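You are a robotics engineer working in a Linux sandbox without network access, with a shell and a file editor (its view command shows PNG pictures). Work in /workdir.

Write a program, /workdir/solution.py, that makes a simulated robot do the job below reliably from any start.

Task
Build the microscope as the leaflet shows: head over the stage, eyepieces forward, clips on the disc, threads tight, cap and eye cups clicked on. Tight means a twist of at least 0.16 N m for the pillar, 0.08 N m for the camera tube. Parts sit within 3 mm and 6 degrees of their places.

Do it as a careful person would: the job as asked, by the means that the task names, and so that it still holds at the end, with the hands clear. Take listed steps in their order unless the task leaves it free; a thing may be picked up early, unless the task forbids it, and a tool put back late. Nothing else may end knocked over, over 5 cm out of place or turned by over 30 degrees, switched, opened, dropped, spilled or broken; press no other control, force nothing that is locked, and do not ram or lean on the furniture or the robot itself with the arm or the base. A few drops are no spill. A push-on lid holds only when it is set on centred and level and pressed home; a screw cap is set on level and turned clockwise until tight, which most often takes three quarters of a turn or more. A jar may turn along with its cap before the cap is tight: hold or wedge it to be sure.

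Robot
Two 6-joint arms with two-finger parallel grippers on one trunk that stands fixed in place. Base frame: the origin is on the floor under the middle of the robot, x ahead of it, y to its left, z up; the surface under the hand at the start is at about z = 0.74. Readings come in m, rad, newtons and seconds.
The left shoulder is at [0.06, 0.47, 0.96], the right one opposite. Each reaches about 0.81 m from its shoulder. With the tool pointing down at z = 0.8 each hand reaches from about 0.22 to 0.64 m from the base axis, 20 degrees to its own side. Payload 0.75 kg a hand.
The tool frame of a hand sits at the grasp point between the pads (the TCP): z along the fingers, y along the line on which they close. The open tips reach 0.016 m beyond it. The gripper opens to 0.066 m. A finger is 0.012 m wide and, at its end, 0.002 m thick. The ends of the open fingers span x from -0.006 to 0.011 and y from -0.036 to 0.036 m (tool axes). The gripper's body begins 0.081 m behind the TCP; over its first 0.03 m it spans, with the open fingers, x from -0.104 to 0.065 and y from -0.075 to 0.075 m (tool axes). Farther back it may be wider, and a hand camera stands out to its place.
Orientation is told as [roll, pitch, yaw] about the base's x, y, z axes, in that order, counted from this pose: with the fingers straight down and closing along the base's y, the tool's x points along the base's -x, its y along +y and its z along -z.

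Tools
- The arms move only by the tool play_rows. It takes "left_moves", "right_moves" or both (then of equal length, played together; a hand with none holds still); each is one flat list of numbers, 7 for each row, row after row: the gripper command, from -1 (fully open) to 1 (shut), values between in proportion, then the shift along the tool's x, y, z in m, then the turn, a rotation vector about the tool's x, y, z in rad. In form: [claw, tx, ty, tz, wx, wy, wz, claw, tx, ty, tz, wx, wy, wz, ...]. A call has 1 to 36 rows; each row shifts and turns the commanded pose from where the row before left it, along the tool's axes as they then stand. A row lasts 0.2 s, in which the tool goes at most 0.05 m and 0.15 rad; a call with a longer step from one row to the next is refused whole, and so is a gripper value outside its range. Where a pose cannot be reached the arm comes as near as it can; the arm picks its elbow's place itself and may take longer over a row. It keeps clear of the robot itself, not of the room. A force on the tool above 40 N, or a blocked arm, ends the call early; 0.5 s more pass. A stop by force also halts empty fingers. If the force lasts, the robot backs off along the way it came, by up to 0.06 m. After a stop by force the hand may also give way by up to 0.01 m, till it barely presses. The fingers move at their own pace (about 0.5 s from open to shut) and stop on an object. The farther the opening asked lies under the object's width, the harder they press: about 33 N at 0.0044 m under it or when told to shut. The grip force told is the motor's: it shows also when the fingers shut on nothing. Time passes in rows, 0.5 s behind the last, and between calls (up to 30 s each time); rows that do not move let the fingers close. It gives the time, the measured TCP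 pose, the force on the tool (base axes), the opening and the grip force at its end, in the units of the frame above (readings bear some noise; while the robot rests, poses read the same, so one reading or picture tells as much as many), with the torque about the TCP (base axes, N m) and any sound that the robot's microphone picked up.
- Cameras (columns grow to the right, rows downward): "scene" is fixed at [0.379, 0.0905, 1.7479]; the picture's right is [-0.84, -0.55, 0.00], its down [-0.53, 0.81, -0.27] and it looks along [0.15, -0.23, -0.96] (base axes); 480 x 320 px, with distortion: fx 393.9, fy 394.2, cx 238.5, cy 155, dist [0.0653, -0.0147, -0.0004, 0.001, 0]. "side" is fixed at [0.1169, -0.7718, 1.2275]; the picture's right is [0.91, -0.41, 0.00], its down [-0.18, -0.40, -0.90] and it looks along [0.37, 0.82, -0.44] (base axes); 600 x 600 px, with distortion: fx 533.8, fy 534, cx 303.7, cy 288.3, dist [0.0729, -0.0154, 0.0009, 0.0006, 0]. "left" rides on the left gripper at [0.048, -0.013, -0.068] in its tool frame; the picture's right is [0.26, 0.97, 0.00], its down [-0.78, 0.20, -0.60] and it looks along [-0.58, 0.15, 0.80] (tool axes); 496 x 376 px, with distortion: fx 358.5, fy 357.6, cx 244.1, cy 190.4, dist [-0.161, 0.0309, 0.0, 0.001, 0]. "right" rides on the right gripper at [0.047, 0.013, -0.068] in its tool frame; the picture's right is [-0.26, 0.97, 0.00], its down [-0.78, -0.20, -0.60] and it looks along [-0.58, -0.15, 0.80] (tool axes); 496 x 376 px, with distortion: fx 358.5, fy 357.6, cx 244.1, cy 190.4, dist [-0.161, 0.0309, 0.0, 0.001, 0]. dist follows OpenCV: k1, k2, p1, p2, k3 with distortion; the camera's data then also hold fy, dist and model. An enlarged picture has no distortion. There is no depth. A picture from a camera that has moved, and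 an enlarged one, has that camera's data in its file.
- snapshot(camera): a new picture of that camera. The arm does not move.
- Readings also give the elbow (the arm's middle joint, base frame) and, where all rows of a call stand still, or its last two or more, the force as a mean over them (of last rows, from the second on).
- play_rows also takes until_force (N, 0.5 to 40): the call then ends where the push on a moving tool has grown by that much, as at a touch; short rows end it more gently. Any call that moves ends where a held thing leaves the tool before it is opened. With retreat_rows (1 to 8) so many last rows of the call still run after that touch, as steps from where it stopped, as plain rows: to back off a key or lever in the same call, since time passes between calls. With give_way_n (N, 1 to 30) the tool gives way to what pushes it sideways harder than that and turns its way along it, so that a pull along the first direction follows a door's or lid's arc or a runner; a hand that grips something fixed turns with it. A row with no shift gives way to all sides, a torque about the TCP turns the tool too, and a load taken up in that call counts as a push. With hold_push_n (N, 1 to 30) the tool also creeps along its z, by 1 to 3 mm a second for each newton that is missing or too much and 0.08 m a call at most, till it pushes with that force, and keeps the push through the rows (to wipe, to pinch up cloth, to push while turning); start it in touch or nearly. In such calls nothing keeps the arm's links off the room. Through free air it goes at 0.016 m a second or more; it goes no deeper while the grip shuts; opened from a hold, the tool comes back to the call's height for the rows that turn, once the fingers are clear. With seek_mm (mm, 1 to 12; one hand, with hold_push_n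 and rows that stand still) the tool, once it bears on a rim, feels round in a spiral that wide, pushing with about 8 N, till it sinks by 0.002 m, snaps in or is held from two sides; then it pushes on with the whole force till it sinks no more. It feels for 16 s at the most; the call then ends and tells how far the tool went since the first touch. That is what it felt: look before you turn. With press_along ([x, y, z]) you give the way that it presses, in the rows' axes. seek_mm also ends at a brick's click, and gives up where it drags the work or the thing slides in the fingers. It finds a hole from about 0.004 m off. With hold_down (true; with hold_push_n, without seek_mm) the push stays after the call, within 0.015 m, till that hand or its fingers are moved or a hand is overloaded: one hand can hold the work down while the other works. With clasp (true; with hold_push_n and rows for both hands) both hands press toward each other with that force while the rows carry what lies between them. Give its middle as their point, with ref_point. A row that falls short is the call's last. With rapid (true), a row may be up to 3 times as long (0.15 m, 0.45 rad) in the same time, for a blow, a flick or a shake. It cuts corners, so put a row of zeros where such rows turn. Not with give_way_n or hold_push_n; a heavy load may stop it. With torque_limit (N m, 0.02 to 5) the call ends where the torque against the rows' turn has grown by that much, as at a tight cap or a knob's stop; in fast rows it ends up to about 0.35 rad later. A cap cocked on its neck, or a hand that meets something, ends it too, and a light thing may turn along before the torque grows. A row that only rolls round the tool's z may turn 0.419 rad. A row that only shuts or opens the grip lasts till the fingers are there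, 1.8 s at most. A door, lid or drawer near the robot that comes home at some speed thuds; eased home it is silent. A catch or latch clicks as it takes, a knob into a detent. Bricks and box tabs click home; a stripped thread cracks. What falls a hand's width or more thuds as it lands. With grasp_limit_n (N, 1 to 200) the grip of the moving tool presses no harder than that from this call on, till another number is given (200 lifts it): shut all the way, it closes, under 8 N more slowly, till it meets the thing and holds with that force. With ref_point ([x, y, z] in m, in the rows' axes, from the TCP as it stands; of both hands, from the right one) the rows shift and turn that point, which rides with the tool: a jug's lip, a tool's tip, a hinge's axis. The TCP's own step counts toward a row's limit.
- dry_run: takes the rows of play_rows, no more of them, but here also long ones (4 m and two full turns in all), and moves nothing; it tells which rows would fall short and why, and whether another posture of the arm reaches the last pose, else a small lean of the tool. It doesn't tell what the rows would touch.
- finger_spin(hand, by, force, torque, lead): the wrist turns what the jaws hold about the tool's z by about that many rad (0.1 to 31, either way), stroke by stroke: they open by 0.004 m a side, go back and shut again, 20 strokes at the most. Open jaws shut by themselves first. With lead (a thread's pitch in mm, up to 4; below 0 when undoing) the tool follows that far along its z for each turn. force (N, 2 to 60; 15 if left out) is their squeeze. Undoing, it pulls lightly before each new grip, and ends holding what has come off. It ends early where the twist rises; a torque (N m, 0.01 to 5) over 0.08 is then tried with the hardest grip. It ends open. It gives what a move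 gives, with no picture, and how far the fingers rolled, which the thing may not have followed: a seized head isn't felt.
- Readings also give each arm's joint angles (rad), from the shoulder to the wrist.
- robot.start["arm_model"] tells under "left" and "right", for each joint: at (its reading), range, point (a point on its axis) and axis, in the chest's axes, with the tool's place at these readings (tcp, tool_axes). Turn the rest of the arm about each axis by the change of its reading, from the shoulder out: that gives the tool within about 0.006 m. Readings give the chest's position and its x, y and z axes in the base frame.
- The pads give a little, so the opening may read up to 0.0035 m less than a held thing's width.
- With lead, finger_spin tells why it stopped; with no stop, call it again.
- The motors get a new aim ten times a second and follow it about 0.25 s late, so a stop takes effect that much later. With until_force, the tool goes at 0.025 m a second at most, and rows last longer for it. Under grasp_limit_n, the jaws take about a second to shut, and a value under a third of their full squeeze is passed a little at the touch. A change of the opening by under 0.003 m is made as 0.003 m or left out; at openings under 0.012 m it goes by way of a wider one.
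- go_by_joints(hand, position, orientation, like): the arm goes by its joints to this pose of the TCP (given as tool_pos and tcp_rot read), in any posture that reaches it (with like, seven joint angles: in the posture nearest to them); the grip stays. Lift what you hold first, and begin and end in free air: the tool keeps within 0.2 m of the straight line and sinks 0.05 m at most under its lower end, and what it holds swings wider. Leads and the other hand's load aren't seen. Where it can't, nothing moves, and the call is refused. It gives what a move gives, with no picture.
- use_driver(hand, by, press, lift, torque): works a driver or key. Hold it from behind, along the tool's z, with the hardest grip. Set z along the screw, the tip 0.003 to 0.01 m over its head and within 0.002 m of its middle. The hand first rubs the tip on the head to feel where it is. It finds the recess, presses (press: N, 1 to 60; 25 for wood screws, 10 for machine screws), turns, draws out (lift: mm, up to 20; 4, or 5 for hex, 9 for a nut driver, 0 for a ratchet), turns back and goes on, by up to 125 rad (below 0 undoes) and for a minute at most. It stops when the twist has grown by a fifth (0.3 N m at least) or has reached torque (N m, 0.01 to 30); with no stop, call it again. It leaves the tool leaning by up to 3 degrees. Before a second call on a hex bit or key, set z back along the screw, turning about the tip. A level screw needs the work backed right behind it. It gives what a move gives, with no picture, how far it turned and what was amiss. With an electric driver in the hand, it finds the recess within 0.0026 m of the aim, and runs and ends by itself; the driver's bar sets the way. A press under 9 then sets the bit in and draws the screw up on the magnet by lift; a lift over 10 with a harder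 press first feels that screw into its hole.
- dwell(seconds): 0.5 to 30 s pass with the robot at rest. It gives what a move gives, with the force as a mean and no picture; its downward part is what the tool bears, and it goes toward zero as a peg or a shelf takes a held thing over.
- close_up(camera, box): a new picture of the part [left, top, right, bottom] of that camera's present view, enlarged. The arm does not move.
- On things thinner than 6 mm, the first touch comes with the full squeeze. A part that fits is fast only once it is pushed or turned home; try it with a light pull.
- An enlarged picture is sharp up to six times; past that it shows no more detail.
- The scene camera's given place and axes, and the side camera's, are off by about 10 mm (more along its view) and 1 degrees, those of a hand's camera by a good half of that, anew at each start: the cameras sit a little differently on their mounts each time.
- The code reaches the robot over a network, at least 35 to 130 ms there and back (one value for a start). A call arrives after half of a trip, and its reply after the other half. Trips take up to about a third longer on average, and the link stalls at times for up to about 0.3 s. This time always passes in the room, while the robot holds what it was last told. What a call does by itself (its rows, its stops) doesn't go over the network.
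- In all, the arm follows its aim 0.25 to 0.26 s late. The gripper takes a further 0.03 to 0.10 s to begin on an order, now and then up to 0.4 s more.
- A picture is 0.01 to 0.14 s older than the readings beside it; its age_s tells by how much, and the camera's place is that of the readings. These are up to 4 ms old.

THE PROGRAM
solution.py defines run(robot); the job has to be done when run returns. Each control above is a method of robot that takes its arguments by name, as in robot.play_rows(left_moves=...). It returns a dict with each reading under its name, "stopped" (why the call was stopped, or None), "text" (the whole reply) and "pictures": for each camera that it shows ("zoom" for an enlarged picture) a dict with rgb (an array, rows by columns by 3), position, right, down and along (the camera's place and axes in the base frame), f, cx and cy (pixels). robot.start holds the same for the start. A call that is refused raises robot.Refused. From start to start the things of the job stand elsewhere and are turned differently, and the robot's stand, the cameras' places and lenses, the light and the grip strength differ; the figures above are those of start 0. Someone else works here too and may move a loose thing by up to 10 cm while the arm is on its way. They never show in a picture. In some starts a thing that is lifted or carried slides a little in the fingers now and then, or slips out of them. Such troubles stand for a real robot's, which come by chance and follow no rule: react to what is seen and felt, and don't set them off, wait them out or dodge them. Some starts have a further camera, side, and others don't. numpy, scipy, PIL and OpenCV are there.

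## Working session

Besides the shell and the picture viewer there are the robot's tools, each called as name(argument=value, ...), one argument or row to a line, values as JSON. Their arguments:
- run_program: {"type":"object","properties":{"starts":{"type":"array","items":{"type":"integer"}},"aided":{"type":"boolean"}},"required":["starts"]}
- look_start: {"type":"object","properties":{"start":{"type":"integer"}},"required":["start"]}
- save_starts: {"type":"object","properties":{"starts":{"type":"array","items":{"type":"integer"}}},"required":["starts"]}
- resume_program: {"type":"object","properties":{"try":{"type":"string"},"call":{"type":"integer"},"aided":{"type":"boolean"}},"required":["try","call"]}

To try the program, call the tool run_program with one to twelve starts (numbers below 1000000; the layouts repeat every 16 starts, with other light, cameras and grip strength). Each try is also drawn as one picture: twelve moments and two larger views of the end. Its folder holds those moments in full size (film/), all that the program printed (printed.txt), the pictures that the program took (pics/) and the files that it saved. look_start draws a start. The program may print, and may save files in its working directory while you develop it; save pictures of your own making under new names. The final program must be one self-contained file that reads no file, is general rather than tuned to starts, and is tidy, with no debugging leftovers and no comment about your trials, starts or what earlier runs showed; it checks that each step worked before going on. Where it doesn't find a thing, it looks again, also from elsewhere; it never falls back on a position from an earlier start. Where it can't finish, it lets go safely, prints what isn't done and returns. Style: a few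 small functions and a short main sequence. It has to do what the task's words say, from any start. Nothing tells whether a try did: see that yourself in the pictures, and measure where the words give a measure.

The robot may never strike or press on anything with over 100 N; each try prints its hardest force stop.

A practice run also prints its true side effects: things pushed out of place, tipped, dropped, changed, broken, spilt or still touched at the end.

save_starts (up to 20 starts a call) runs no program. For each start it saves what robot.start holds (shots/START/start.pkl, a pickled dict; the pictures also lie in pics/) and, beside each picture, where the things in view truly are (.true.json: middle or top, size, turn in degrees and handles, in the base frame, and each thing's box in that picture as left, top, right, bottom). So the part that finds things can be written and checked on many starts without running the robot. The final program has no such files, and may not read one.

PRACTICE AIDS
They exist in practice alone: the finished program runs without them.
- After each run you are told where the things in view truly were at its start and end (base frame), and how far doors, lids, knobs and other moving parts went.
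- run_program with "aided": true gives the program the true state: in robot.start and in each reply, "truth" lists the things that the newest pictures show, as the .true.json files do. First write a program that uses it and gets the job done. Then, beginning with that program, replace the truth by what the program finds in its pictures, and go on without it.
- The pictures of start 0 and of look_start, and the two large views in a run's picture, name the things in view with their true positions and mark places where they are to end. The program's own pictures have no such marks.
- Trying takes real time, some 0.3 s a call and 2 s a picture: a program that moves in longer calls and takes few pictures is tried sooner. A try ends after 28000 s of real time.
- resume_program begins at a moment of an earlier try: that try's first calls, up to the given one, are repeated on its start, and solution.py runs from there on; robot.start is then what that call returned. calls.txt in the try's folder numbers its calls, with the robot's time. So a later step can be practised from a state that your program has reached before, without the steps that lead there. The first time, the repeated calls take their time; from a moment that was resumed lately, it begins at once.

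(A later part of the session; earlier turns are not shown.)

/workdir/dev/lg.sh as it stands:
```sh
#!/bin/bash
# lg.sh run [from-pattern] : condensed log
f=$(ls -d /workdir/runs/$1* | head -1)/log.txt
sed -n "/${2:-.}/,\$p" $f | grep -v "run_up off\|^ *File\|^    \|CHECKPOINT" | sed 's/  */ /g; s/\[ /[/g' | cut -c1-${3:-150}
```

```bash
cd /workdir; cat src/j_main.py src/g_survey.py
```

```text
# ---------------------------------------------------------------- the whole job

def put_aside(room, arm):
    """Leaves what the hand holds on the table."""
    thing, way = arm.held, Way(arm, GRIPS[arm.held.kind], inv(arm.hold))
    for leans in [UPRIGHT] if heavy(thing) else [UPRIGHT, ON_SIDE, UPSIDE_DOWN]:
        rated = [stand(room, thing, T, False).rate(way) for T in itertools.islice(spots(room, thing, leans), 40)]
        _, T = min(rated, key=lambda option: option[0], default=(0, None))
        if T is not None:
            return set_down(room, arm, T)
    raise Trouble(f"there is no room to put the {thing.kind} down")


def hands_clear(room):
    """Empties both hands and takes them out of the way."""
    for arm in sorted(room.arms, key=lambda arm: -arm.reading[2, 3]):
        if arm.held is None and room.clearance(arm, arm.q) < 0.012:
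            let_go(arm)
    for arm in sorted(room.arms, key=lambda arm: -arm.reading[2, 3]):
        if arm.held is not None:
            put_aside(room, arm)
        room.park(arm)
        if arm.claw > -1:
            arm.open()


def leave(arm, step, swung):
    """Lets go of a part on its seat, and notes how it was held."""
    if swung:
        swing(arm, step.place())
    step.way = Way(arm, GRIPS[step.kind], inv(arm.hold))
    let_go(arm)


def fit_part(room, step):
    """Fetches the part, unless it is on its seat already, and leaves it there; where it does not sit right, it is taken again."""
    thing = step.thing
    if step.way is None or np.linalg.norm((inv(step.place()) @ thing.T)[:3, 3] / [0.008, 0.008, step.depth + 0.012]) > 1:
        arm, step.entry = fetch(room, step)
        enter(room, arm, step)
        leave(arm, step, step.kind == "arm")
    for tries in range(4):
        arm = step.way.arm
        miss = offset(room, arm, step)
        seated = np.linalg.norm(miss[:2]) < 0.002 + 0.0003 * tries and miss[2] - step.thread < 0.0025 + 0.002 * step.clicks \
            and np.linalg.norm(miss[3:5]) < 0.07
        if step.done or seated and (step.kind != "clip" or abs(miss[5]) < 0.045 + 0.01 * tries):
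            return thing.join(step.target)
        take(room, step.way, thing, [0.002] * 3 + [0.03, 0.03, 0.1])
        if not seated:
            arm.line(shifted(arm.pose(), (step.depth + 0.015 - miss[2]) * step.place()[:3, 2]), pace=0.005)
            enter(room, arm, step)
        leave(arm, step, step.kind in ("arm", "clip"))
    raise Trouble(f"the {step.kind} does not sit right")


def carry_out(room, step):
    """Does one step of the leaflet: fits its part, tightens it or presses it till it clicks, and keeps the head over the stage."""
    step.thing = step.thing or next(thing for thing in room.all(step.kind) if not thing.fitted)
    if not step.thing.fitted:
        find_all(room, step.thing)
        step.thing.tries += 1
        fit_part(room, step)
    if step.kind == "pillar" and not step.done:
        screw(room, step, room.arms)
    elif step.kind == "tube" and not step.done:
        screw_on_head(room, step)
    elif step.clicks and not step.done:
        press(room, step)
    step.done = True
    if room.one("head").fitted:
        straighten(room, 1 if step.name == "right eye cup" else 2.5)


def set_up(room, arm):
    """Calibrates an arm, and makes sure that the base has stood still meanwhile."""
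    base = room.one("base")
    review(room)
    before, arm.errors, arm.mount = base.T, np.zeros(18), arm.given_mount
    calibrate(room, arm)
    room.park(arm)
    review(room)
    if np.linalg.norm(put(BASE_MARKS, before) - put(BASE_MARKS, base.T), axis=1).max() > 0.004:
        raise Trouble("the base has been moved")


def persist(room, name, action, subject):
    """Begins an action anew, with clear hands, whenever something goes amiss."""
    for _ in range(6):
        try:
            hands_clear(room)
            return action(room, subject)
        except (Trouble, room.robot.Refused) as trouble:
            print(f"{name}: {trouble}")
    raise Trouble(f"gave up at the {name}")


def wind_up(room):
    """Leaves the hands empty and clear; what cannot be put aside is lowered where it is."""
    for _ in range(3):
        with contextlib.suppress(Trouble, room.robot.Refused):
            return hands_clear(room)
        for arm in room.arms:
            if arm.held is not None:
                with contextlib.suppress(Trouble, room.robot.Refused):
                    arm.drive(-UP, 0.35, 2)
                    let_go(arm)


def run(robot):
    room, done = Room(robot), []
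    try:
        for arm in room.arms:
            arm.jump(room.home(arm))
        survey(room)
        for arm in room.arms:
            persist(room, f"calibration of the {arm.name} arm", set_up, arm)
        for step in leaflet(room):
            persist(room, step.name, carry_out, step)
            done.append(step.name)
        print("The microscope is built.")
    except (Trouble, robot.Refused) as trouble:
        print(f"Not finished: {trouble}. Only these steps are done: {', '.join(done) or 'none'}.")
    wind_up(room)


# ---------------------------------------------------------------- finding the things with the scene camera

AREA = np.array([[0.14, -0.38], [0.8, 0.42]])
FLAT = [0.02, 0.02, 1e-4, 1e-4, 1e-4, 0.1]
STANDING = [0.02, 0.02, 0.0015, 0.004, 0.004, 0.2]
LOOSE, CLOSE = [0.008] * 3 + [0.15] * 3, [0.001] * 3 + [0.02] * 3
SHADES = {"disc": 1.45, "tube": 1.0, "collar": 0.45, "cap": 0.43, "cup": 0.24}


def overview(room):
    """A plan view of the work place at 1 mm a pixel, joined from enlarged parts of the scene camera's picture."""
    whole = View(room.robot.start["pictures"]["scene"])
    x, y, z = whole.T[:3, 3]
    size = np.rint(1000 * (AREA[1] - AREA[0])[::-1]).astype(int)
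    plan_view = View({"position": [x, y, z], "right": [0, -1, 0], "down": [-1, 0, 0], "along": -UP, "f": 1000 * (z - TABLE),
                      "cx": 1000 * (AREA[1, 1] - y), "cy": 1000 * (AREA[1, 0] - x), "rgb": np.zeros((*size[::-1], 3), np.uint8)})
    grid = np.array([(a, b, TABLE) for a in np.linspace(*AREA[:, 0], 12) for b in np.linspace(*AREA[:, 1], 12)])
    wanted = np.clip(whole.pixels(put(grid, inv(whole.T))), 0, whole.size)
    tile = whole.size * whole.f / plan_view.f * 1.1
    low, high = np.maximum(wanted.min(0) - 3, 0), np.minimum(wanted.max(0) + 3, whole.size)
    rays = lambda view: view.T[:3, :3] @ [[1, 0, -view.centre[0]], [0, 1, -view.centre[1]], [0, 0, view.f]]
    for corner in itertools.product(*map(np.linspace, low, high - tile, np.ceil((high - low) / (tile - 5)).astype(int))):
        if ((wanted > corner) & (wanted < corner + tile)).all(1).any():
            part = View(room.robot.close_up(camera="scene", box=[int(a) for a in (*corner, *corner + tile)])["pictures"]["zoom"])
            cv2.warpPerspective(part.rgb, np.linalg.solve(rays(plan_view), rays(part)), size, plan_view.rgb, borderMode=cv2.BORDER_TRANSPARENT)
    plan_view.T[2, 3] += room.scene_error
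    return plan_view


def blank(view, thing):
    """Takes a thing that has been found out of the further search."""
    for rings, _ in thing.mesh.placed(inv(view.T) @ thing.T):
        hull = cv2.convexHull(view.pixels(rings.reshape(-1, 3)).astype(np.int32))
        cv2.fillConvexPoly(view.slopes, hull, (0, 0))
        cv2.polylines(view.slopes, [hull], True, (0, 0), 5)


def shade(view, mesh, T):
    """How bright a shape's patch of the picture is beside the table."""
    u, v = np.clip(view.pixels(put(mesh.tree.data, T)).astype(int), 0, view.size - 1).T
    return (np.median(view.rgb[v, u]) + 1) / np.median(view.rgb[200:600, 200:700])


def hunt(view, mesh, starts, spread, count, others=()):
    """The best fits, with their qualities, of a shape that is slid level from these poses."""
    peaks = [slide(view, mesh, inv(view.T) @ T, 42, others, np.array([1, 1, 0])) for T in starts]
    return [search(view, mesh, [T], spread, others, 0.006) for T, _ in sorted(peaks, key=lambda peak: -peak[1])[:count]]


def tiles(view, mesh):
    """The places on the table near which the plan view has edges left."""
    edges = np.argwhere(np.linalg.norm(view.slopes, axis=2) > 0.55)[:, ::-1]
    grid = np.array(list(itertools.product(np.arange(0.2, 0.78, 0.08), np.arange(-0.31, 0.34, 0.08), [TABLE])))
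    return [p for p, uv in zip(grid, view.pixels(put(grid, inv(view.T)))) if (abs(edges - uv).max(1) < 42 + 400 * mesh.radius).sum() > 30]


def find(view, thing, least):
    """Searches the table for an upright thing with what it holds; tells whether it was found with this quality."""
    mesh = Mesh(*thing.mesh.solids, *(solid for rider in thing.riders if not rider.fitted for solid in rider.mesh.placed(inv(thing.T) @ rider.T)))
    unlike = lambda T: thing.kind in SHADES and abs(np.log(shade(view, mesh, T) / SHADES[thing.kind]))
    for headings in [[0]] if thing.kind in ROUND else [range(-30, 31, 5), range(0, 360, 5)]:
        starts = [yawed(p, np.radians(a)) for p in tiles(view, mesh) for a in headings]
        T, quality = max(hunt(view, mesh, starts, unspun(thing.kind, FLAT), 12), key=lambda found: found[1] - 0.4 * unlike(found[0]), default=(0, 0))
        if quality > least:
            thing.move_to(view.T @ T)
            return True
    return False


def keep_news(room, view, sought):
    """Leaves in the plan view only the edges that may be the sought things': new ones that belong to no known thing."""
    if room.settled is not None:
        change = (cv2.blur(np.linalg.norm(view.slopes - room.settled, axis=2), (3, 3)) > 0.3).astype(np.uint8)
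        view.slopes *= cv2.dilate(cv2.erode(change, np.ones((3, 3))), np.ones((7, 7)))[..., None]
    for thing in room.things:
        may_bear = room.settled is not None and thing.kind in ("base", "disc", "rest", "foot")
        if thing not in sought and thing.parent not in sought and not may_bear:
            blank(view, thing)


def review(room):
    """Looks over the table and searches it for each loose thing that is not seen as it was last; marks those that stay lost."""
    view = overview(room)
    edges, match = view.slopes.copy(), lambda thing: locate(room, None, thing, view, FLAT if thing.upright else CLOSE)
    seen = {thing: match(thing) for thing in room.things if thing.parent is None and not thing.lost}
    sought = [thing for thing in seen if seen[thing] < max(0.3, thing.match - 0.1)]
    keep_news(room, view, sought + [thing for thing in room.things if thing.lost])
    for thing in sought:
        if find(view, thing, max(0.42, seen[thing] + 0.1, thing.match - 0.2)):
            seen[thing] = match(thing)
            for part in (thing, *thing.riders):
                blank(view, part)
        else:
            thing.lost = thing.kind in GRIPS or not thing.match
    for thing in seen:
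        thing.match = seen[thing] if thing in sought or not thing.match else thing.match
    if not any(thing.lost for thing in room.things):
        room.settled = edges
    return view


def survey(room):
    """Lists the things and finds them; the size of the base in the picture tells the scene camera's true height."""
    for kind in ("base", "rest", "head", "arm", "foot", "cradle", "disc", "cap", "cup", "cup", "collar", "tube"):
        holder = Thing(kind, frame((-1, 0, TABLE)))
        room.things.append(holder)
        for part, place, heading in HOLDERS.get(kind, ()):
            room.things.append(Thing(part, holder.T @ yawed(place, heading)))
            room.things[-1].join(holder)
    base, view = room.one("base"), overview(room)
    if find(view, base, 0.42) and locate(room, None, base, view, [0.02, 0.02, 0.05, 1e-4, 1e-4, 0.1]) > 0.6:
        room.scene_error = TABLE - base.T[2, 3]
    base.T = frame((-1, 0, TABLE))
    for _ in range(3):
        for thing in room.things:
            thing.lost = False
        review(room)
        missing = [thing.kind for thing in room.things if thing.lost]
        if not missing:
            room.left_edge = max(0.18, room.one("head").T[1, 3] + 0.055)
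            room.right_edge = min(thing.T[1, 3] for thing in room.things)
            return
    raise Trouble("not found: " + ", ".join(missing))


# ---------------------------------------------------------------- finding a part that may have fallen

SLIGHT = [(0, 0), (15, 0), (-15, 0), (0, 15), (0, -15)]
LEANS = {"clip": [(0, 0), (0, 13), (90, 0), (-90, 0), (0, 158), (0, 180)], "head": SLIGHT, "arm": SLIGHT,
         "pillar": [(0, 0), (0, 80), (0, 90), (0, 100)], "disc": [(0, 0), (0, 15), (0, 30)], "collar": [(0, 0), (0, 15), (0, 30), (0, 90)]}


def resting(mesh, lean):
    """The pose in which a shape, leaning by these degrees about x and y, has its middle over the origin and rests on it."""
    R = rot(np.radians([*lean, 0]))
    return frame([*-(R @ mesh.middle)[:2], -(mesh.v @ R[2]).min()], R)


def guesses(view, thing, places, spread, others=()):
    """Poses of a part that rests near one of these places, leaning any way; the best fitting come first."""
    found = []
    for lean in LEANS.get(thing.kind, [(0, a) for a in (0, 20, 40, 60, 78, 90, 102, 135, 180)]):
        rest = resting(thing.mesh, lean)
        count = 1 if thing.kind in ROUND and lean[1] % 180 == 0 else int(np.clip(900 * thing.mesh.radius, 24, 72))
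        starts = [yawed(p, 2 * np.pi * k / count) for p in places for k in range(count)]
        found += [(quality, view.T @ T @ rest) for T, quality in hunt(view, Mesh(*thing.mesh.placed(rest)), starts, spread, 3, others)]
    return [T for _, T in sorted(found, key=lambda guess: -guess[0])]


def ground(room, thing):
    """The height of what a part may be lying on."""
    points = np.concatenate([put(other.mesh.tree.data, other.T) for other in room.but(thing)]) - put(thing.mesh.middle, thing.T) * [1, 1, 0]
    return points[(np.hypot(*points.T[:2]) < 0.012) & (points[:, 2] < TABLE + 0.06), 2].max(initial=TABLE)


def agreement(room, arm, thing, views, T):
    """Fits a part to these pictures from one pose; gives how well it agrees with them and with the other parts' places, and the pose."""
    thing.T = T
    qualities = [locate(room, arm, thing, view, spread, span) for spread, span in ((LOOSE, 0.006), (CLOSE, 0.002)) for view in views]
    points = put(thing.mesh.tree.data[::5], thing.T)
    overlap = max(np.mean(t.mesh.tree.query(put(points, inv(t.T)), distance_upper_bound=0.002)[0] < 1) for t in room.but(thing) if t.kind not in HOLDERS)
    shown, whole = (sum(len(outline(view, thing.mesh, inv(view.T) @ thing.T, room.scene(view, arm, thing)[first:])[0]) for view in views) for first in (0, -1))
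    return np.mean(qualities[2:]) * (1 - overlap) * np.sqrt(shown / (whole + 1)) + 0.02 * thing.upright, thing.T


def make_out(room, thing):
    """Looks at the place of a part from two sides; gives the pose that agrees best with both pictures, and how well."""
    arm, lead, middle = room.nearest_first(thing)[0], thing.T, frame(thing.mesh.middle * [1, 1, 0.8 if thing.kind == "clip" else 1])
    views = [go_and_look(room, arm, thing) for _ in range(2)]
    places = [(*put(thing.mesh.middle, lead)[:2], z) for z in {TABLE, ground(room, thing)}]
    starts = [T for view in views for T in guesses(view, thing, places, LOOSE, room.scene(view, arm, thing)[-1:])[:8]]
    best = max((agreement(room, arm, thing, views, T) for T in (lead, *starts)), key=lambda option: option[0])
    turned = [best[1] @ middle @ frame(R=rot(np.pi * axis)) @ inv(middle) for axis in np.eye(3) if thing.kind in ("tube", "clip")]
    return max([best] + [agreement(room, arm, thing, views, T) for T in turned], key=lambda option: option[0])


def look_for(room, plan_view, thing):
    """Finds a lost part however it lies, by going to each place where the plan view shows something like it."""
    last, leads = thing.T, [thing.T] * (thing.parent is not None)
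    for T in guesses(plan_view, thing, tiles(plan_view, thing.mesh), FLAT):
        ours = room.settled is not None or T[1, 3] < room.left_edge
        if ours and len(leads) < 3 and all(np.linalg.norm(put(thing.mesh.middle, T) - put(thing.mesh.middle, U)) > 0.03 for U in leads):
            leads.append(T)
    for thing.T in [*leads, last]:
        with contextlib.suppress(Trouble):
            quality, T = make_out(room, thing)
            if quality > 0.44:
                if np.linalg.norm(T[:3, 3] - last[:3, 3]) > 0.005:
                    thing.join(None)
                thing.T, thing.lost, thing.match = tidied(thing, T, last), False, 0.0
                return
    thing.T, room.settled = last, None


def tidied(thing, T, last):
    """A pose that is nearly upright is made so; a round part keeps its last spin near its last place, and else has its y axis level."""
    if thing.kind in ROUND:
        toward = last[:3, 0] if T[:3, 2] @ last[:3, 2] > 0.99 else UP
        T = T @ yawed((0, 0, 0), np.arctan2(toward @ T[:3, 1], toward @ T[:3, 0]))
    if T[2, 2] > 0.995:
        T = yawed((*T[:2, 3], TABLE if T[2, 3] < TABLE + 0.002 else T[2, 3]), np.arctan2(T[1, 0], T[0, 0]))
    return T


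def find_all(room, needed):
    """Makes sure where the loose things are."""
    plan_view = review(room)
    for thing in room.things:
        if thing.lost:
            look_for(room, plan_view, thing)
    if needed.lost:
        raise Trouble(f"the {needed.kind} was not found")
```

```bash
cd /workdir; cat src/d_arm.py src/e_room.py
```

```text
# ---------------------------------------------------------------- one arm

STIFFNESS = np.array([200.0, 200.0, 500.0, 90.0, 140.0, 30.0])
LEARNING = np.array([0.15, 0.4, 0.25, 0.0, 0.1, 0.0])
OPEN = 0.066
MASS = {"pillar": 0.25, "arm": 0.35, "head": 0.55, "camera": 0.06, "eyepiece": 0.04}
LIFTABLE, SPARE = 12.0, 0.45


class Trouble(Exception):
    """A step did not come out as it should."""


class Arm:
    """Moves the true tool: it allows for the errors of the readings and for the friction in the joints."""

    def __init__(self, robot, name):
        self.robot, self.name, start = robot, name, robot.start
        self.shoulder = np.add(start["chest position"], start["arm_model"][name]["point"][1])
        self.mirror = np.array([-1, 1, 1, -1, 1, -1]) if name == "left" else np.ones(6)
        self.errors = np.zeros(18)
        self.way = np.ones(6)
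        self.lag = np.zeros((2, 6))
        self.claw, self.held, self.hold, self.course, self.sounds = -1.0, None, None, None, 0
        self.note(start)
        self.aim = self.reading
        self.picture_box = [0, 0, *start["pictures"][name]["rgb"].shape[1::-1]]
        self.last_view = View(start["pictures"][name])
        self.mount = self.given_mount = inv(self.reading) @ self.last_view.T

    def note(self, reply):
        get = lambda key: np.array(reply[f"{self.name}_{key}"])
        self.reading = frame(get("tool_pos"), Rotation.from_euler("xyz", get("tcp_rot")).as_matrix() @ DOWN_AXES)
        rough = get("joint angles")[[0, 1, 3, 4, 5, 6]] * self.mirror + [0, KINK, -KINK, 0, 0, 0]
        fine = inverse(self.shoulder, self.reading, rough)
        self.q = rough if fine is None or abs(fine - rough).max() > 0.006 else (fine + rough) / 2
        self.gap, self.force, self.torque = float(get("finger_gap")), get("ft_force"), get("torque")
        self.reply = reply
        self.sounds += "click" in reply["text"] or "snap" in reply["text"]

    def burden(self, q):
        """The moment of the held part's weight about each joint."""
        if self.held is None:
            return np.zeros(6)
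        T, axes, places = forward(self.shoulder, q)
        return -9.8 * MASS.get(self.held.kind, 0.02) * cross(axes, put(self.held.mesh.middle, T @ self.hold) - places)[:, 2]

    def overload(self, q, thing):
        """By how many N m the arm and this load outweigh what the shoulder can raise; it can still hold and lower more."""
        reach = np.hypot(*(forward(self.shoulder, q)[0][:2, 3] - self.shoulder[:2]))
        return weight(self.shoulder, q)[1] + 9.8 * reach * MASS.get(thing and thing.kind, 0) - LIFTABLE

    def bias(self, q, errors):
        return errors[:6] + np.r_[0, errors[[6, 7, 8, 8]], 0] * (weight(self.shoulder, q) + self.burden(q))

    def pose(self, q=None, errors=None):
        """Where the tool truly is at these joint readings."""
        q, errors = self.q if q is None else q, self.errors if errors is None else errors
        return moved(forward(self.shoulder + errors[9:12], q + self.bias(q, errors))[0], errors[12:])

    def joints(self, T):
        """The joint readings that put the tool at T, or None where it cannot be."""
        true = inverse(self.shoulder + self.errors[9:12], T @ inv(moved(np.eye(4), self.errors[12:])))
        if true is None:
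            return None
        q = true - self.bias(true - self.errors[:6], self.errors)
        return q if (q > LOW).all() and (q < HIGH).all() else None

    def posture(self, T):
        if (q := self.joints(T)) is None:
            raise Trouble(f"a place is out of the {self.name} arm's reach")
        return q

    def trail(self, q, way):
        """How far each joint rests from its command after moving this way."""
        own, burden = weight(self.shoulder, q), self.burden(q)
        middle = np.array([0, 0.16, 0.07, 0, 0, 0]) * abs(own)
        half = [0.07, 0, 0, 0.03, 0.08, 0.03] + np.array([0, 0.125, 0.055, 0, 0, 0]) * abs(own + burden)
        return np.radians(middle - way * half) + burden / STIFFNESS + np.where(way > 0, *self.lag)

    def send(self, commands, **options):
        """Plays rows through these commanded joint angles; tells whether they all ran."""
        rows, aim = [], self.aim
        for q in commands:
            step = twist(np.eye(4), inv(aim) @ forward(self.shoulder, q)[0])
            pieces = 1 + int(max(np.linalg.norm(step[:3]) / 0.048, np.linalg.norm(step[3:]) / 0.145))
            start = aim
            for k in range(1, pieces + 1):
                goal = moved(start, step * k / pieces)
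                rows.append([self.claw, *twist(np.eye(4), inv(aim) @ goal)])
                aim = goal
        return self.play(rows, **options)

    def play(self, rows, **options):
        for k in range(0, len(rows), 36):
            self.note(self.robot.play_rows(**{self.name + "_moves": np.ravel(rows[k:k + 36]).tolist()}, **options))
            if self.reply["stopped"]:
                self.aim = self.reading
                if self.held is not None and self.held.kind != "cup" and "left the tool" in self.reply["stopped"]:
                    raise self.loss()
                return False
            if "out of reach" in self.reply["text"]:
                self.jump(self.q)
                return False
            for row in rows[k:k + 36]:
                self.aim = moved(self.aim, row[1:])
        return True

    def loss(self):
        """Notes that the held part is gone."""
        part, self.held = self.held, None
        part.T, part.lost = frame([*(self.pose() @ self.hold)[:2, 3], TABLE]), True
        return Trouble(f"the {part.kind} slipped out of the fingers")

    def follow(self, path, learn=False, **options):
        """Goes through these joint readings, taking up the joints' slack wherever one turns back."""
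        commands, last = [], self.q
        for q in path:
            way = np.where(abs(q - last) > 0.0012, np.sign(q - last), self.way)
            if way[1] != self.way[1]:
                commands.append(last - self.trail(last, way))
            self.way, last = way, q
            commands.append(q - self.trail(q, way))
        done = self.send(commands, **options)
        if done and learn:
            self.lag[(self.way < 0).astype(int), np.arange(6)] += LEARNING * np.clip(self.q - last, -0.01, 0.01)
        return done

    def sweep(self, *stops):
        """Goes from stop to stop in joint space."""
        path, last = [], self.q
        for q in stops:
            length = np.linalg.norm(self.pose(q)[:3, 3] - self.pose(last)[:3, 3])
            toil = (last - q)[1] * (max(self.overload(last, self.held), self.overload(q, self.held)) > -0.8)
            count = 1 + int(max(abs(q - last).max() / 0.09, length / 0.035, toil / 0.012))
            path += list(np.linspace(last, q, count + 1)[1:])
            last = q
        if not self.follow(path, learn=True):
            raise Trouble(f"the {self.name} arm was stopped on its way")

    def line(self, *goals, pace=0.012, **options):
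        """Goes straight from tool pose to tool pose, by at most pace per row."""
        start, path = self.pose(), [self.q]
        for goal in goals:
            step = twist(np.eye(4), inv(start) @ goal)
            count = 1 + int(max(np.linalg.norm(step[:3]), 0.2 * np.linalg.norm(step[3:])) / pace)
            for k in range(1, count + 1):
                path.append(self.posture(moved(start, step * k / count)))
                if abs(path[-1] - path[-2]).max() > 2:
                    raise Trouble(f"the {self.name} wrist is at its end")
            start = goal
        return self.follow(path[1:], **options)

    def lift(self, height):
        """Raises the tool: straight up, or by the elbow alone where the shoulder cannot."""
        _, axes, places = forward(self.shoulder, self.q)
        way = np.cross(axes[2], places[4] - places[2]) if self.overload(self.q, self.held) > SPARE else UP
        self.line(shifted(self.pose(), height * way / way[2]), pace=0.005)

    def slant(self, goal, direction, slope=0.3):
        """Sets the course of a feed: a line to the goal, so slanted that waist, shoulder and elbow never have to turn back on it."""
        waist, shoulder, elbow = np.linalg.inv(jacobian(self.shoulder, self.posture(goal)))[:3, :3]
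        steer = np.array([waist, elbow, direction])
        sideways, rates = np.linalg.inv(steer)[:, :2], steer[:2] @ direction
        way = np.where(rates > [0, 0.2], 1, -1)
        most = rates[1] - shoulder @ direction / (shoulder @ sideways[:, 1]) if rates[1] > 0.2 else np.inf
        wanted = way * np.maximum(way * rates, slope / np.linalg.norm(sideways, axis=0))
        line = direction + sideways @ (np.minimum(wanted, [np.inf, abs(most) / 2]) - rates)
        self.course = line, steer, way, abs(most)
        return line

    def run_up(self, goal, direction, distance, slope=0.3):
        """Goes down the course to the start of a feed."""
        line = self.slant(goal, direction, slope)
        return self.line(*[shifted(goal, -d * line) for d in (distance + 0.01, distance)], pace=0.006, learn=True)

    def shift(self, step):
        return self.play([[self.claw, *(step @ self.aim[:3, :3]), 0, 0, 0]])

    def softness(self, direction):
        """How far the tool gives way for each newton."""
        return ((direction @ jacobian(self.shoulder, self.q)[:3]) ** 2 / STIFFNESS).sum()

    def feed(self, goal, point=np.zeros(3), short=0.0, pace=0.001):
        """Steers a point of the tool down the course to its goal, or short of it, till it meets something; gives what it misses by."""
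        line, steer, way, most = self.course
        lost, free, miss = 0.0, self.force, put(point, goal) - put(point, self.pose())
        while miss @ steer[2] > short + pace / 2 and lost < 0.004 + 6 * self.softness(steer[2]):
            left = miss @ steer[2]
            step = np.clip(left / 4, pace, 4 * pace)
            turns = steer[:2] @ (step * line + 0.7 * np.clip(miss - left * line, -0.003, 0.003))
            if not self.shift(np.linalg.solve(steer, [*np.minimum(way * np.maximum(way * turns, 0), [np.inf, most * step]), step])):
                break
            miss = put(point, goal) - put(point, self.pose())
            gain = left - miss @ steer[2]
            lost = lost + step - gain if gain < 0.3 * step else 0.0
            if (free - self.force) @ steer[2] > 10:
                break
        if lost > 0.002 and not self.reply["stopped"]:
            self.shift(-lost * line)
        return miss

    def drive(self, direction, depth, force, goal=None, enough=0.0):
        """Pushes ahead till it is that deep, clicks or bears this force, and shakes if that is not deep enough; gives how far it got."""
        start, heard = self.pose(), self.sounds
        offset, across = self.q - inverse(self.shoulder, self.aim, self.q), np.cross(direction, [0, 1, 0])
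        got, push, step, stalls = 0.0, 0.0, 0.0015, 0
        while got < depth and stalls < 2 + 6 * (got < enough) and self.sounds == heard:
            guide = start if goal is None or got < 0.008 else shifted(goal, direction * ((start - goal)[:3, 3] @ direction))
            shake = min(0.002, 0.0005 * stalls) * (stalls > 1) * rot(2.4 * stalls * direction) @ across
            q = self.joints(shifted(guide, (got + step) * direction + shake))
            if q is None:
                break
            J = jacobian(self.shoulder, q)
            rates = np.linalg.solve(J, np.r_[direction + shake / 0.001, 0, 0, 0])
            edge, other = self.trail(q, np.sign(rates)), self.trail(q, -np.sign(rates))
            offset = np.where((abs(offset - edge) > 0.4 * abs(other - edge)) & (abs(rates) > 0.25), edge, offset)
            if not self.send([q - offset + J[:3].T @ direction * push / STIFFNESS]):
                break
            gain = (self.pose() - start)[:3, 3] @ direction - got
            got += max(gain, 0)
            if gain < 0.4 * step:
                push, step, stalls = min(force, 1.3 * push + 1.5), 0.0015, stalls + (push >= force)
            else:
                push, stalls = max(0, push - gain / self.softness(direction)), 0
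                step = np.clip(min(got, depth - got) / 4, 0.0015, 0.008)
        self.send([self.q - offset])
        self.way = np.where(offset > self.trail(self.q, np.zeros(6)), -1, 1)
        return got

    def jump(self, q):
        """Goes by the joints through free air, which also makes the commanded pose known."""
        T = forward(self.shoulder, q)[0]
        like = np.insert((q - [0, KINK, -KINK, 0, 0, 0]) * self.mirror, 2, 0)
        angles = Rotation.from_matrix(T[:3, :3] @ DOWN_AXES).as_euler("xyz")
        with contextlib.suppress(self.robot.Refused):
            self.note(self.robot.go_by_joints(hand=self.name, position=T[:3, 3].tolist(), orientation=angles.tolist(), like=like.tolist()))
            self.aim = T

    def open(self, gap=OPEN):
        self.claw = float(np.clip(1 - gap / 0.033, -1, 1))
        self.play([[self.claw, 0, 0, 0, 0, 0, 0]] * 2)

    def shut(self, force):
        self.claw = 1.0
        self.play([[1, 0, 0, 0, 0, 0, 0]] * 6, grasp_limit_n=force)

    def look(self):
        """A picture from the hand, with the camera's true pose."""
        reply = self.robot.close_up(camera=self.name, box=self.picture_box)
        view = View(reply["pictures"]["zoom"])
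        self.q = self.q + np.linalg.solve(jacobian(self.shoulder, self.q), twist(self.reading, view.T @ inv(self.given_mount)))
        self.reading, view.T = view.T @ inv(self.given_mount), self.pose() @ self.mount
        self.last_view = view
        return view


# ---------------------------------------------------------------- things, free space and ways through it

TABLE = 0.74
ROUND = set(SHAPES) - {"base", "rest", "head", "arm", "clip"}
HOLDERS = {"rest": [("eyepiece", (0, y, 0.004), 0) for y in (-0.019, -0.079)] + [("clip", (0, y, 0.008), np.pi) for y in (0.04, 0.086)],
           "foot": [("pillar", (0, 0, 0.008), 0)], "cradle": [("camera", (0, 0, 0.002), 0)]}


class Thing:
    """A part or holder and its pose; it rides on the holder that it stands in or on the part that it has been fitted to."""

    def __init__(self, kind, T):
        self.kind, self.T, self.mesh, self.parent, self.riders = kind, T, SHAPES[kind], None, []
        self.match, self.lost, self.tries = 0.0, False, 0

    @property
    def upright(self):
        return self.T[2, 2] > 0.995

    @property
    def fitted(self):
        return self.parent is not None and self.parent.kind not in HOLDERS

    def move_to(self, T):
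        for rider in self.riders:
            rider.move_to(T @ inv(self.T) @ rider.T)
        self.T = T

    def join(self, parent):
        if self.parent is not None:
            self.parent.riders.remove(self)
        if parent is not None:
            parent.riders.append(self)
        self.parent = parent


def heavy(thing):
    return thing is not None and MASS.get(thing.kind, 0) > 0.2


def solid_points(spacing, *sections):
    """Points on a solid that is given by sections (x0, x1, y0, y1, z at x0, z at x1)."""
    return Mesh(loft([[(x1, y0, z1), (x1, y1, z1), (x0, y1, z0), (x0, y0, z0)] for x0, x1, y0, y1, z0, z1 in sections], BLACK)).cloud(spacing)


FINGER = np.r_[solid_points(0.005, (-23, 15, 5, 23, -34, -34), (-5, 5, 0, 2, 16, 16)),
               solid_points(0.012, (-30, 23, 6, 28, -78, -78), (-30, 23, 6, 28, -52, -52), (-23, 15, 5, 23, -34, -34))]
FINGER = FINGER[np.argsort(-FINGER[:, 2])]
TIPS = 2 * int((FINGER[:, 2] > -0.004).sum())
PALM = np.r_[solid_points(0.014, (-36, 29, -75, 75, -118, -118), (-30, 23, -75, 75, -78, -78)),
             solid_points(0.012, (38, 61, -24, 24, -90, -80), (38, 52, -24, 24, -76, -66)),
             solid_points(0.014, (-115, -76, -26, 26, -129, -145), (-101, -40, -26, 26, -94, -118))]


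def hand_points(arm, q, gap):
    """Points on the hand and forearm, each with a radius; the fingertips come first."""
    T, (_, _, at_joint) = arm.pose(q), forward(arm.shoulder, q + arm.errors[:6])
    finger = FINGER + [0, gap / 2, 0]
    near = put(np.r_[np.stack([finger, finger * [1, -1, 1]], 1).reshape(-1, 3), PALM], T)
    links = np.r_[np.linspace(put(-0.125 * UP, T), at_joint[4], 4), np.linspace(at_joint[4], at_joint[2], 9)]
    return np.r_[near, links], np.repeat([0, 0.01, 0.045], [2 * len(FINGER), len(PALM), len(links)])


def step_aside(arm, q, rng):
    """A posture near this one: swung about the wrist, drawn back and raised, or changed at random."""
    overloaded, near = arm.overload(q, arm.held) > SPARE, None
    if rng.random() < 0.25 + 0.6 * overloaded:
        raised = q - np.eye(6)[2] * overloaded * rng.random() * max(0, q[2] - 0.22)
        R = rot([*rng.uniform(-0.15, 0.15, 2), 0]) @ rot(rng.uniform(-1.3, 1.3) * UP) @ forward(arm.shoulder, q)[0][:3, :3]
        near = inverse(arm.shoulder, frame(forward(arm.shoulder, raised)[2][4] + HAND * R[:, 2], R), q)
    elif rng.random() < 0.5:
        back, rise = rng.uniform(0, 0.12, 2) * rng.integers(2, size=2) + 0.01
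        near = arm.joints(shifted(arm.pose(q) @ frame(-back * UP), rise * UP))
    if near is not None and (near > LOW + [0, 0, 0.08, 0, 0.12, 0]).all() and (near < HIGH).all() and abs(near - q).max() < 1.6:
        return near
    step = rng.uniform(0.05, 0.5) * rng.normal([0, -0.6, 0, 0, 0, 0], [0.5, 0.5, 0.8, 0.7, 0.7, 0.7])
    return np.clip(q + step * [1, not overloaded, 1, 1, 1, 1], LOW + [0, 0, 0.25, 0, 0.15, 0], HIGH)


def route(arm, goal, passable):
    """The shortest chain of passable legs that is found as two trees of postures grow from the ends, or None."""
    rng, outward, inward, tried = np.random.default_rng(int(arm.reply["clock"])), [[arm.q]], [[goal]], set()
    length = lambda chain: np.linalg.norm(np.diff(chain, axis=0) * [2, 2, 1.3, 0.6, 0.6, 0.3], axis=1).sum()
    for growth in (0, 12, 12, 16, 24, 32, 48, 64):
        for _ in range(growth):
            ahead, behind = (tree[int(len(tree) * rng.random() ** 2)] for tree in (outward, inward))
            a, b = step_aside(arm, ahead[-1], rng), step_aside(arm, behind[0], rng)
            outward += [ahead + [a]] * passable(ahead[-1], a)
            inward += [[b] + behind] * passable(b, behind[0])
        pairs = set(itertools.product(range(len(outward)), range(len(inward)))) - tried
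        for i, j in sorted(pairs, key=lambda pair: length(outward[pair[0]] + inward[pair[1]]))[:100]:
            tried.add((i, j))
            if passable(outward[i][-1], inward[j][0]):
                return outward[i][1:] + inward[j]


class Room:
    """The things on the table and the two arms."""

    def __init__(self, robot):
        self.robot, self.things = robot, []
        self.right_edge, self.left_edge, self.scene_error, self.settled = -0.26, 0.18, 0.0, None
        self.arms = [Arm(robot, name) for name in ("right", "left")]

    def all(self, kind):
        return [thing for thing in self.things if thing.kind == kind]

    def one(self, kind):
        return self.all(kind)[0]

    def but(self, *things):
        return [thing for thing in self.things if thing not in things]

    def other(self, arm):
        return self.arms[arm is self.arms[0]]

    def nearest_first(self, thing):
        return sorted(self.arms, key=lambda arm: np.linalg.norm(thing.T[:3, 3] - arm.shoulder))

    def space(self, points, radii, things, spared=()):
        """The least distance of these balls from the furniture and the things; fingertips may come near the spared ones."""
        x, y, z = (points - [np.mean([arm.errors[9] for arm in self.arms]), 0, 0]).T
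        furniture = np.minimum.reduce([z - TABLE + 0.006 * (np.arange(len(z)) < TIPS) * bool(spared),
                                       np.maximum(x - 0.19, z - 0.84),
                                       np.maximum((0.765 - x) * 0.88 + (z - TABLE) * 0.47, z - 1.03),
                                       np.maximum.reduce([self.left_edge - y, 0.42 - x, z - TABLE - 0.025])])
        least = min(0.06, (furniture - radii).min())
        centres = np.reshape([put(thing.mesh.middle, thing.T) for thing in things], (-1, 3))
        for thing, distance in zip(things, (cdist(centres, points) - radii).min(1)):
            if distance - thing.mesh.radius > least:
                continue
            first, room_for = (TIPS, np.maximum(radii[TIPS:] - 0.007, 0)) if thing in spared else (0, radii)
            local, tree = put(points[first:], inv(thing.T)), thing.mesh.tree
            near = np.linalg.norm(np.maximum(0, np.maximum(tree.mins - local, local - tree.maxes)), axis=1) - room_for < least
            if near.any():
                least = min(least, (tree.query(local[near])[0] - room_for[near]).min())
        return least

    def clearance(self, arm, q, gap=None, things=None, spared=(), load=None, alone=True):
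        """The free space round the arm at these joint readings, and round the load (points in the tool frame)."""
        points, radii = hand_points(arm, q, arm.gap if gap is None else gap)
        if load is not None:
            points, radii = np.r_[points, put(load, arm.pose(q))], np.r_[radii, np.zeros(len(load))]
        least = self.space(points, radii, things or self.but(arm.held), spared)
        other = self.other(arm)
        if not alone and np.linalg.norm(other.reading[:3, 3] - points[0]) < 0.5:
            theirs, their_radii = hand_points(other, other.q, other.gap)
            distance, k = cKDTree(theirs).query(points)
            least = min(least, (distance - radii - their_radii[k]).min() - 0.01)
        return least

    def travel(self, arm, goal, margin=0.03):
        """Takes the arm and its load to these joint readings, round whatever stands between."""
        load = None if arm.held is None else put(arm.held.mesh.coarse, arm.hold)
        room_at = lambda q: self.clearance(arm, q, load=load, alone=False)
        lean = lambda q: np.arccos(min(1, (arm.pose(q) @ arm.hold)[2, 2])) if heavy(arm.held) else 0
        ends = [(arm.pose(q)[:3, 3], room_at(q)) for q in (arm.q, goal)]

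        def free(q):
            tip, least = arm.pose(q)[:3, 3], margin / ease
            return lean(q) < 0.35 * ease + max(lean(arm.q), lean(goal)) \
                and room_at(q) >= min(least, *(space + 5 * least * np.linalg.norm(tip - end) - 0.002 for end, space in ends))

        def passable(a, b):
            path = np.linspace(a, b, 2 + int(abs((b - a) * [2, 2, 1.3, 1, 1, 0.6]).max() / 0.05))[1:]
            return bool(b[1] > a[1] - 0.001 or all(arm.overload(q, arm.held) < SPARE + 0.05 * (ease - 1) for q in path)) \
                and all(free(q) for first in (3, 1, 2, 0) for q in path[first::4])

        for ease in (1, 1.5, 2.3, 3.5):
            if stops := route(arm, goal, passable):
                return arm.sweep(*stops)
        raise Trouble(f"no free way for the {arm.name} arm")

    def home(self, arm):
        side = np.sign(arm.shoulder[1])
        return inverse(arm.shoulder, tool([0.24, 0.7 * side, 1.06], 0.8 * side, 0.1))

    def park(self, arm):
        if abs(arm.q - self.home(arm)).max() > 0.1:
            self.travel(arm, self.home(arm))
            arm.jump(self.home(arm))

    def scene(self, view, arm=None, but=None):
        """Everything that may hide something else from this camera, in its frame."""
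        world = inv(view.T)
        meshes = [(t.mesh, world @ t.T) for t in self.but(but, arm and arm.held)]
        if arm is not None:
            meshes.append((fingers(arm.gap), inv(arm.mount)))
            if arm.held not in (None, but):
                meshes.append((arm.held.mesh, inv(arm.mount) @ arm.hold))
        return meshes


def strain(q):
    """How awkward a posture is: nearly stretched, with the wrist nearly straight or wound up."""
    if q is None or q[2] < 0.36 or q[4] < 0.24 or (q > HIGH - 0.05).any() or (q < LOW + 0.05).any():
        return np.inf
    return (0.6 / q[2]) ** 2 + (0.3 / q[4]) ** 2 + 0.1 * q[3] ** 2 + 0.04 * q[5] ** 2


def sights(room, arm, point, near, far, margin):
    """Easy and free postures from which the hand's camera looks at a point."""
    rng, outward = np.random.default_rng(int(arm.reply["clock"])), np.arctan2(*(point - arm.shoulder)[1::-1])
    for _ in range(2000):
        camera = tool(point, outward + rng.uniform(-1.2, 1.2), rng.uniform(0.3, 1.05), rng.uniform(-1.3, 1.3) + np.pi / 2)
        q = arm.joints(camera @ frame(-rng.uniform(near, far) * UP) @ inv(arm.mount))
        if strain(q) < 2.5 and room.clearance(arm, q) > margin:
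            yield q
```

```bash
cd /workdir; bash dev/lg.sh 053_start49 "STEP left eye cup" 170 | head -120
```

```text
[1329 2035s] ==== STEP left eye cup
[1337 2042s] plan cup direct R30^ h0 [41 45 98 16 68 16] [46 38 62 7 54 102] cost 0.8 cpu 1.1
[1340 2050s] locate cup v169 q0.44 [2. 0.1 -0.9 -0. -0. 0. ] at [240.4 -240.2 739.1]
[1342 2052s] locate cup v170 q0.44 [0.2 -0.4 -0.7 -0. 0. -0. ] at [240.6 -240.6 738.4]
[1352 2061s] feed 9 miss [0.4 0.6 1. ] [0.1 0.2 -0.2] F [1.8 1.3 0.5]
[1354 2064s] STOPPED play_rows stopped in row 2 (right hand): the held thing left the tool; the commanded pose is now the measured one
[1356 2066s] hold cup v171 q0.42 [2. 0. -1.5 -0.1 0.4 0. ] gap 32.8 
[1358 2072s] hold cup v172 q0.42 [0.4 -0. -0.4 0.1 0. 0. ] gap 32.8 
[1358 2072s] locate eyepiece v172 q0.52 [-1.6 0. -0.2 0.1 -0.1 0.1] at [464.1 -46.4 927.7]
[1363 2079s] feed 3 miss [2.4 -1.5 -7.2] [0. 0.2 0.1] F [1.5 1.4 1.7]
[1365 2081s] hold cup v173 q0.41 [-0.4 -0. 0.3 0. 0.1 0. ] gap 34.8 
[1365 2081s] locate eyepiece v173 q0.34 [-0.2 -0.5 0. 0. -0. 0. ] at [463.8 -46.9 927.8]
[1371 2087s] feed 6 miss [0.8 -0.1 0.2] [0. 0.2 0. ] F [-0.9 0.1 0.7]
[1380 2094s] drive 9 of 7.2 5 N got 7.2 [3.7 1.4 -5.6 0.6 -0. -0.2] F [-1.8 -0.3 4.2] 
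[1386 2099s] TEXT heard: snap
[1387 2100s] drive 7 of 5.7 26 N got 1.3 [1. 1.1 -1.1 0.4 0. -0.5] F [-2.9 -1.5 7. ] CLICK
[1390 2105s] locate eyepiece v174 q0.48 [0.3 -0.3 -0. 0. 0. 0. ] at [464.2 -47.2 927.8]
[1390 2105s] locate cup v174 q0.59 [0.7 0.7 -1.2 0. -0.2 0. ] at [446.5 -44.4 956.7]
[1390 2105s] OFFSET cup [-0.1 0.8 -1. 0.1 -0.2 -1.1]
[1392 2112s] locate base v175 q0.73 [-0.4 -0.2 -0.3 -0. 0. -0.1] at [523. -83.2 739.5]
[1392 2112s] locate head v175 q0.56 [0.4 -0.1 -0.1 -0.1 -0. -0.2] at [497. -79.9 835.1]
[1394 2112s] TRUE hea(0 -1 -3 y1) cup(-137 -89 -223) cup(-3 -3 -2 t31) twists []
[1394 2112s] ==== STEP right eye cup
[1403 2120s] HUNT rest was 0.84 False [355.4 -20.7 740. ] [0. 0. 0. 0. 0. 0.]
[1403 2120s] plan cup direct R0 h999 [52 40 99 2 44 6] [54 37 63 -28 70 -5] cost 0.7 cpu 1.0
[1406 2132s] locate cup v176 q0.42 [1.1 -0.4 -1. -0. 0. 0. ] at [287.9 -169.1 739. ]
[1408 2134s] locate cup v177 q0.37 [-0.1 0.1 -0.5 -0. 0. -0. ] at [287.8 -169. 738.4]
[1417 2142s] feed 8 miss [0.5 1. 0.3] [0.1 -0. -0.3] F [-1.8 -2.2 0.9]
[1419 2145s] STOPPED play_rows stopped in row 2 (right hand): the held thing left the tool; the commanded pose is now the measured one
[1421 2147s] hold cup v178 q0.35 [0. 0. 0. 0. 0. 0.] gap 33.2 UNSEEN
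[1423 2149s] hold cup v179 q0.37 [0.5 0.6 -1.8 0.5 -0.1 0. ] gap 33.2 
[1425 2154s] hold cup v180 q0.34 [0. 0. 0. -0. 0. 0.] gap 33.2 UNSEEN
[1425 2154s] locate eyepiece v180 q0.47 [-0.5 0.8 -0.1 0. -0.2 0. ] at [457.2 -104.8 928.2]
[1430 2159s] feed 3 miss [2.9 -1.6 -6.7] [-0.3 0.1 -0. ] F [0.1 1.1 1.6]
[1432 2161s] hold cup v181 q0.30 [0. 0. 0. 0. 0. 0.] gap 34.5 UNSEEN
[1432 2161s] PRINT right eye cup: the cup does not hang right in the hand
[1435 2168s] hold cup v182 q0.38 [0.1 -0.3 -0. -0. -0.1 -0. ] gap 34.5 
[1441 2174s] feed 5 miss [-2. -1.5 -1.6] [-0.6 0.5 -0.2] F [-0.8 -1. -0.2]
[1451 2183s] drive 10 of 8.0 2 N got 5.3 [0.1 1.3 -5.3 0.1 -0.1 0.1] F [-2.2 -3.6 3.5] 
[1462 2195s] plan cup direct R0 h999 [53 42 96 2 45 3] [54 37 63 -29 70 -5] cost 0.6 cpu 0.9
[1464 2203s] locate eyepiece v183 q0.49 [-0.4 -1.4 -0.6 0.2 -0. 0.1] at [456.8 -106.2 927.7]
[1467 2211s] locate cup v184 q0.39 [1.1 -0.5 -0.2 0. 0. 0. ] at [284.8 -153.2 739.8]
[1469 2213s] locate cup v185 q0.34 [-0.4 0.7 -0.5 -0. 0. 0. ] at [284.3 -152.5 739.2]
[1479 2222s] feed 9 miss [-0.3 -0.5 1. ] [0. -0.1 -0. ] F [-1.1 -1.9 1.5]
[1481 2225s] STOPPED play_rows stopped in row 2 (right hand): the held thing left the tool; the commanded pose is now the measured one
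[1483 2227s] hold cup v186 q0.32 [0. 0. 0. 0. 0. 0.] gap 32.3 UNSEEN
[1485 2229s] hold cup v187 q0.42 [2.4 1.6 -3.6 1.1 -1.7 -0. ] gap 32.3 
[1487 2233s] hold cup v188 q0.37 [0.2 0. -0.1 -0.1 -0. -0. ] gap 32.3 
[1487 2233s] locate eyepiece v188 q0.50 [0.4 0. 1.5 0.1 -0. 0. ] at [457.1 -106.2 929.1]
[1493 2240s] feed 4 miss [3.2 -1.2 -5.8] [-0.2 0.1 -0.1] F [-0.4 0.5 1.4]
[1495 2242s] hold cup v189 q0.28 [0. 0. 0. 0. 0. 0.] gap 34.3 UNSEEN
[1495 2242s] PRINT right eye cup: the cup does not hang right in the hand
[1498 2252s] hold cup v190 q0.39 [-0.5 -0. 0.6 0. -0. -0. ] gap 34.3 
[1504 2258s] feed 5 miss [-0.7 -0.1 -1.1] [-0.6 0.3 -0.2] F [-1.3 -0.2 1.2]
[1514 2267s] drive 10 of 8.0 2 N got 5.7 [1.3 1. -5.8 -0. -0.3 -0.3] F [-2.7 -1.4 4.2] 
[1525 2278s] plan cup direct R0 h999 [33 42 95 2 46 1] [54 37 63 -29 69 -5] cost 0.6 cpu 0.8
[1527 2284s] locate eyepiece v191 q0.51 [-0.4 1.4 -0.2 -0.2 -0.1 -0.1] at [456.7 -104.8 929. ]
[1530 2289s] locate cup v192 q0.40 [1.8 -0.3 -0.3 0. -0. -0. ] at [388.4 -254.7 739.7]
[1532 2291s] locate cup v193 q0.35 [-0.4 0.4 -0.4 -0. -0. -0. ] at [388. -254.3 739.3]
[1541 2300s] feed 8 miss [0.6 -0. -0. ] [0.2 -0.5 -0.2] F [-2.8 -1.7 -0.1]
[1543 2302s] STOPPED play_rows stopped in row 2 (right hand): the held thing left the tool; the commanded pose is now the measured one
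[1545 2304s] hold cup v194 q0.35 [0. 0. 0. 0. 0. 0.] gap 32.3 UNSEEN
[1547 2306s] hold cup v195 q0.36 [0. 0. 0. 0. 0. 0.] gap 32.3 UNSEEN
[1549 2308s] hold cup v196 q0.36 [0. 0. 0. 0. 0. 0.] gap 32.3 UNSEEN
[1558 2316s] drive 9 of 82.5 2 N got 2.7 [-0.1 -0.1 -2.7 0.1 0. 0. ] F [0.4 -0.3 0.8] 
[1560 2320s] PRINT right eye cup: the cup does not hang right in the hand
[1569 2326s] LOOKFOR cup [400.8 -246.3 815. ]
[1575 2349s] make_out [434.1 -232.7 748.4] [-0. 0. -1.] -> q0.55 [437.4 -232.7 744. ] [0.06 -0. -1. ]
[1577 2349s] LOOKED cup [437.4 -232.7 744. ] axis [0.06 -0. -1. ] cpu 10 
[1577 2349s] plan cup SPOT R135^ h0 [51 58 81 -53 66 135] [20 61 70 38 83 39] cost 0.9 cpu 5.0
[1580 2370s] locate cup v199 q0.64 [0.4 -2.9 1.1 0.8 3.1 0. ] at [437.3 -235.5 753.5]
[1582 2373s] locate cup v200 q0.62 [-0.7 0.5 0.9 -0. -0. -0. ] at [436.5 -235. 754.4]
[1591 2381s] feed 8 miss [-0.1 0.1 0.3] [-0. -0.3 -0. ] F [-2.1 -1.1 1.5]
[1593 2384s] STOPPED play_rows stopped in row 2 (right hand): the held thing left the tool; the commanded pose is now the measured one
[1595 2386s] hold cup v201 q0.44 [0.9 0.4 1.2 0. -0.3 -0. ] gap 29.0 
[1598 2394s] hold cup v202 q0.44 [-0.2 0.2 0.2 -0.1 -0.2 -0.1] gap 29.0 
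[1604 2400s] feed 5 miss [1.1 -0.4 -2.2] [-0.4 0.4 -0.2] F [-2.9 -2.2 1.6]
[1612 2407s] drive 8 of 8.0 2 N got 8.3 [0.8 -0.2 -8.7 -0. -0.1 -0. ] F [-4.8 -1. 2. ] 
[1620 2411s] LOOKFOR cup [390.5 -217.5 758.2]
[1624 2430s] make_out [539.6 -272. 757.6] [0.85 -0.49 0.21] -> q0.26 [573.9 -311.8 760.2] [-0.03 -0.92 0.38]
[1628 2450s] make_out [385.2 -214.2 757.6] [-0.83 0.51 0.21] -> q0.37 [389. -215.9 747.6] [-0.8 0.56 0.21]
[1632 2468s] make_out [488.2 -262.8 748.4] [0. -0. 1.] -> q0.08 [484. -297.2 760.7] [-0.23 -0.93 -0.28]
[1637 2493s] make_out [383.7 -212.5 758.2] [-0.81 0.59 0. ] -> q0.40 [390.9 -215.2 751.6] [-0.81 0.55 0.2 ]
[1639 2493s] LOOKED cup LOST [383.7 -212.5 758.2] axis [-0.81 0.59 0. ] cpu 40 TRUE [388. -206. 757.] tilt 78
[1639 2493s] PRINT right eye cup: the cup was not found
[1648 2510s] LOOKFOR cup [390.5 -217.5 758.2]
[1652 2548s] make_out [385.2 -214. 757.6] [-0.83 0.51 0.21] -> q0.34 [382.2 -211. 755. ] [0.57 -0.82 0.05]
[1659 2574s] make_out [702.3 173.8 757.6] [0. 0.98 0.21] -> q0.38 [697.2 201.7 748.2] [1. -0. 0.03]
[1663 2597s] make_out [180.9 75.4 758.2] [1. -0.02 -0. ] -> q0.22 [185.2 67.1 756.8] [0.71 -0.7 0.02]
[1671 2630s] make_out [383.7 -212.5 758.2] [-0.81 0.59 0. ] -> q0.38 [389.6 -214.2 749.6] [-0.8 0.56 0.22]
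[1673 2630s] LOOKED cup LOST [383.7 -212.5 758.2] axis [-0.81 0.59 0. ] cpu 71 TRUE [388. -206. 757.] tilt 78
[1673 2630s] PRINT right eye cup: the cup was not found
[1682 2648s] LOOKFOR cup [390.5 -217.5 758.2]
[1686 2691s] make_out [385.2 -214.1 757.6] [-0.83 0.51 0.21] -> q0.38 [390.8 -214.8 749.8] [-0.81 0.55 0.23]
[1692 2718s] make_out [180.9 74.9 758.2] [1. -0.01 -0. ] -> q0.28 [186.4 82.2 757.8] [0.73 -0.68 0. ]
[1696 2734s] make_out [702.1 173.8 757.6] [0. 0.98 0.21] -> q0.32 [681.4 207. 758.7] [0.84 0. 0.54]
[1702 2763s] make_out [383.7 -212.5 758.2] [-0.81 0.59 0. ] -> q0.36 [387.4 -215.9 750.5] [-0.81 0.57 0.17]
[1704 2763s] LOOKED cup LOST [383.7 -212.5 758.2] axis [-0.81 0.59 0. ] cpu 69 TRUE [388. -206. 757.] tilt 78
[1704 2763s] PRINT right eye cup: the cup was not found
[1704 2763s] PRINT Not finished: gave up at the right eye cup. Only these steps are done: stage disc, left stage clip, right stage clip, pillar, stop collar, focus arm, p
[1708 2776s] PRINT FINAL dis(0 0 0) cli(0 0 0 y3) cli(0 -1 0 y0) col(0 0 -1) arm(0 -1 -3 y0) hea(0 -1 -3 y1) eye(-2 -2 -3 t31) eye(-1 -3 -3 t31) cam(-1 -1 -2) pil(0 0 0) 
```

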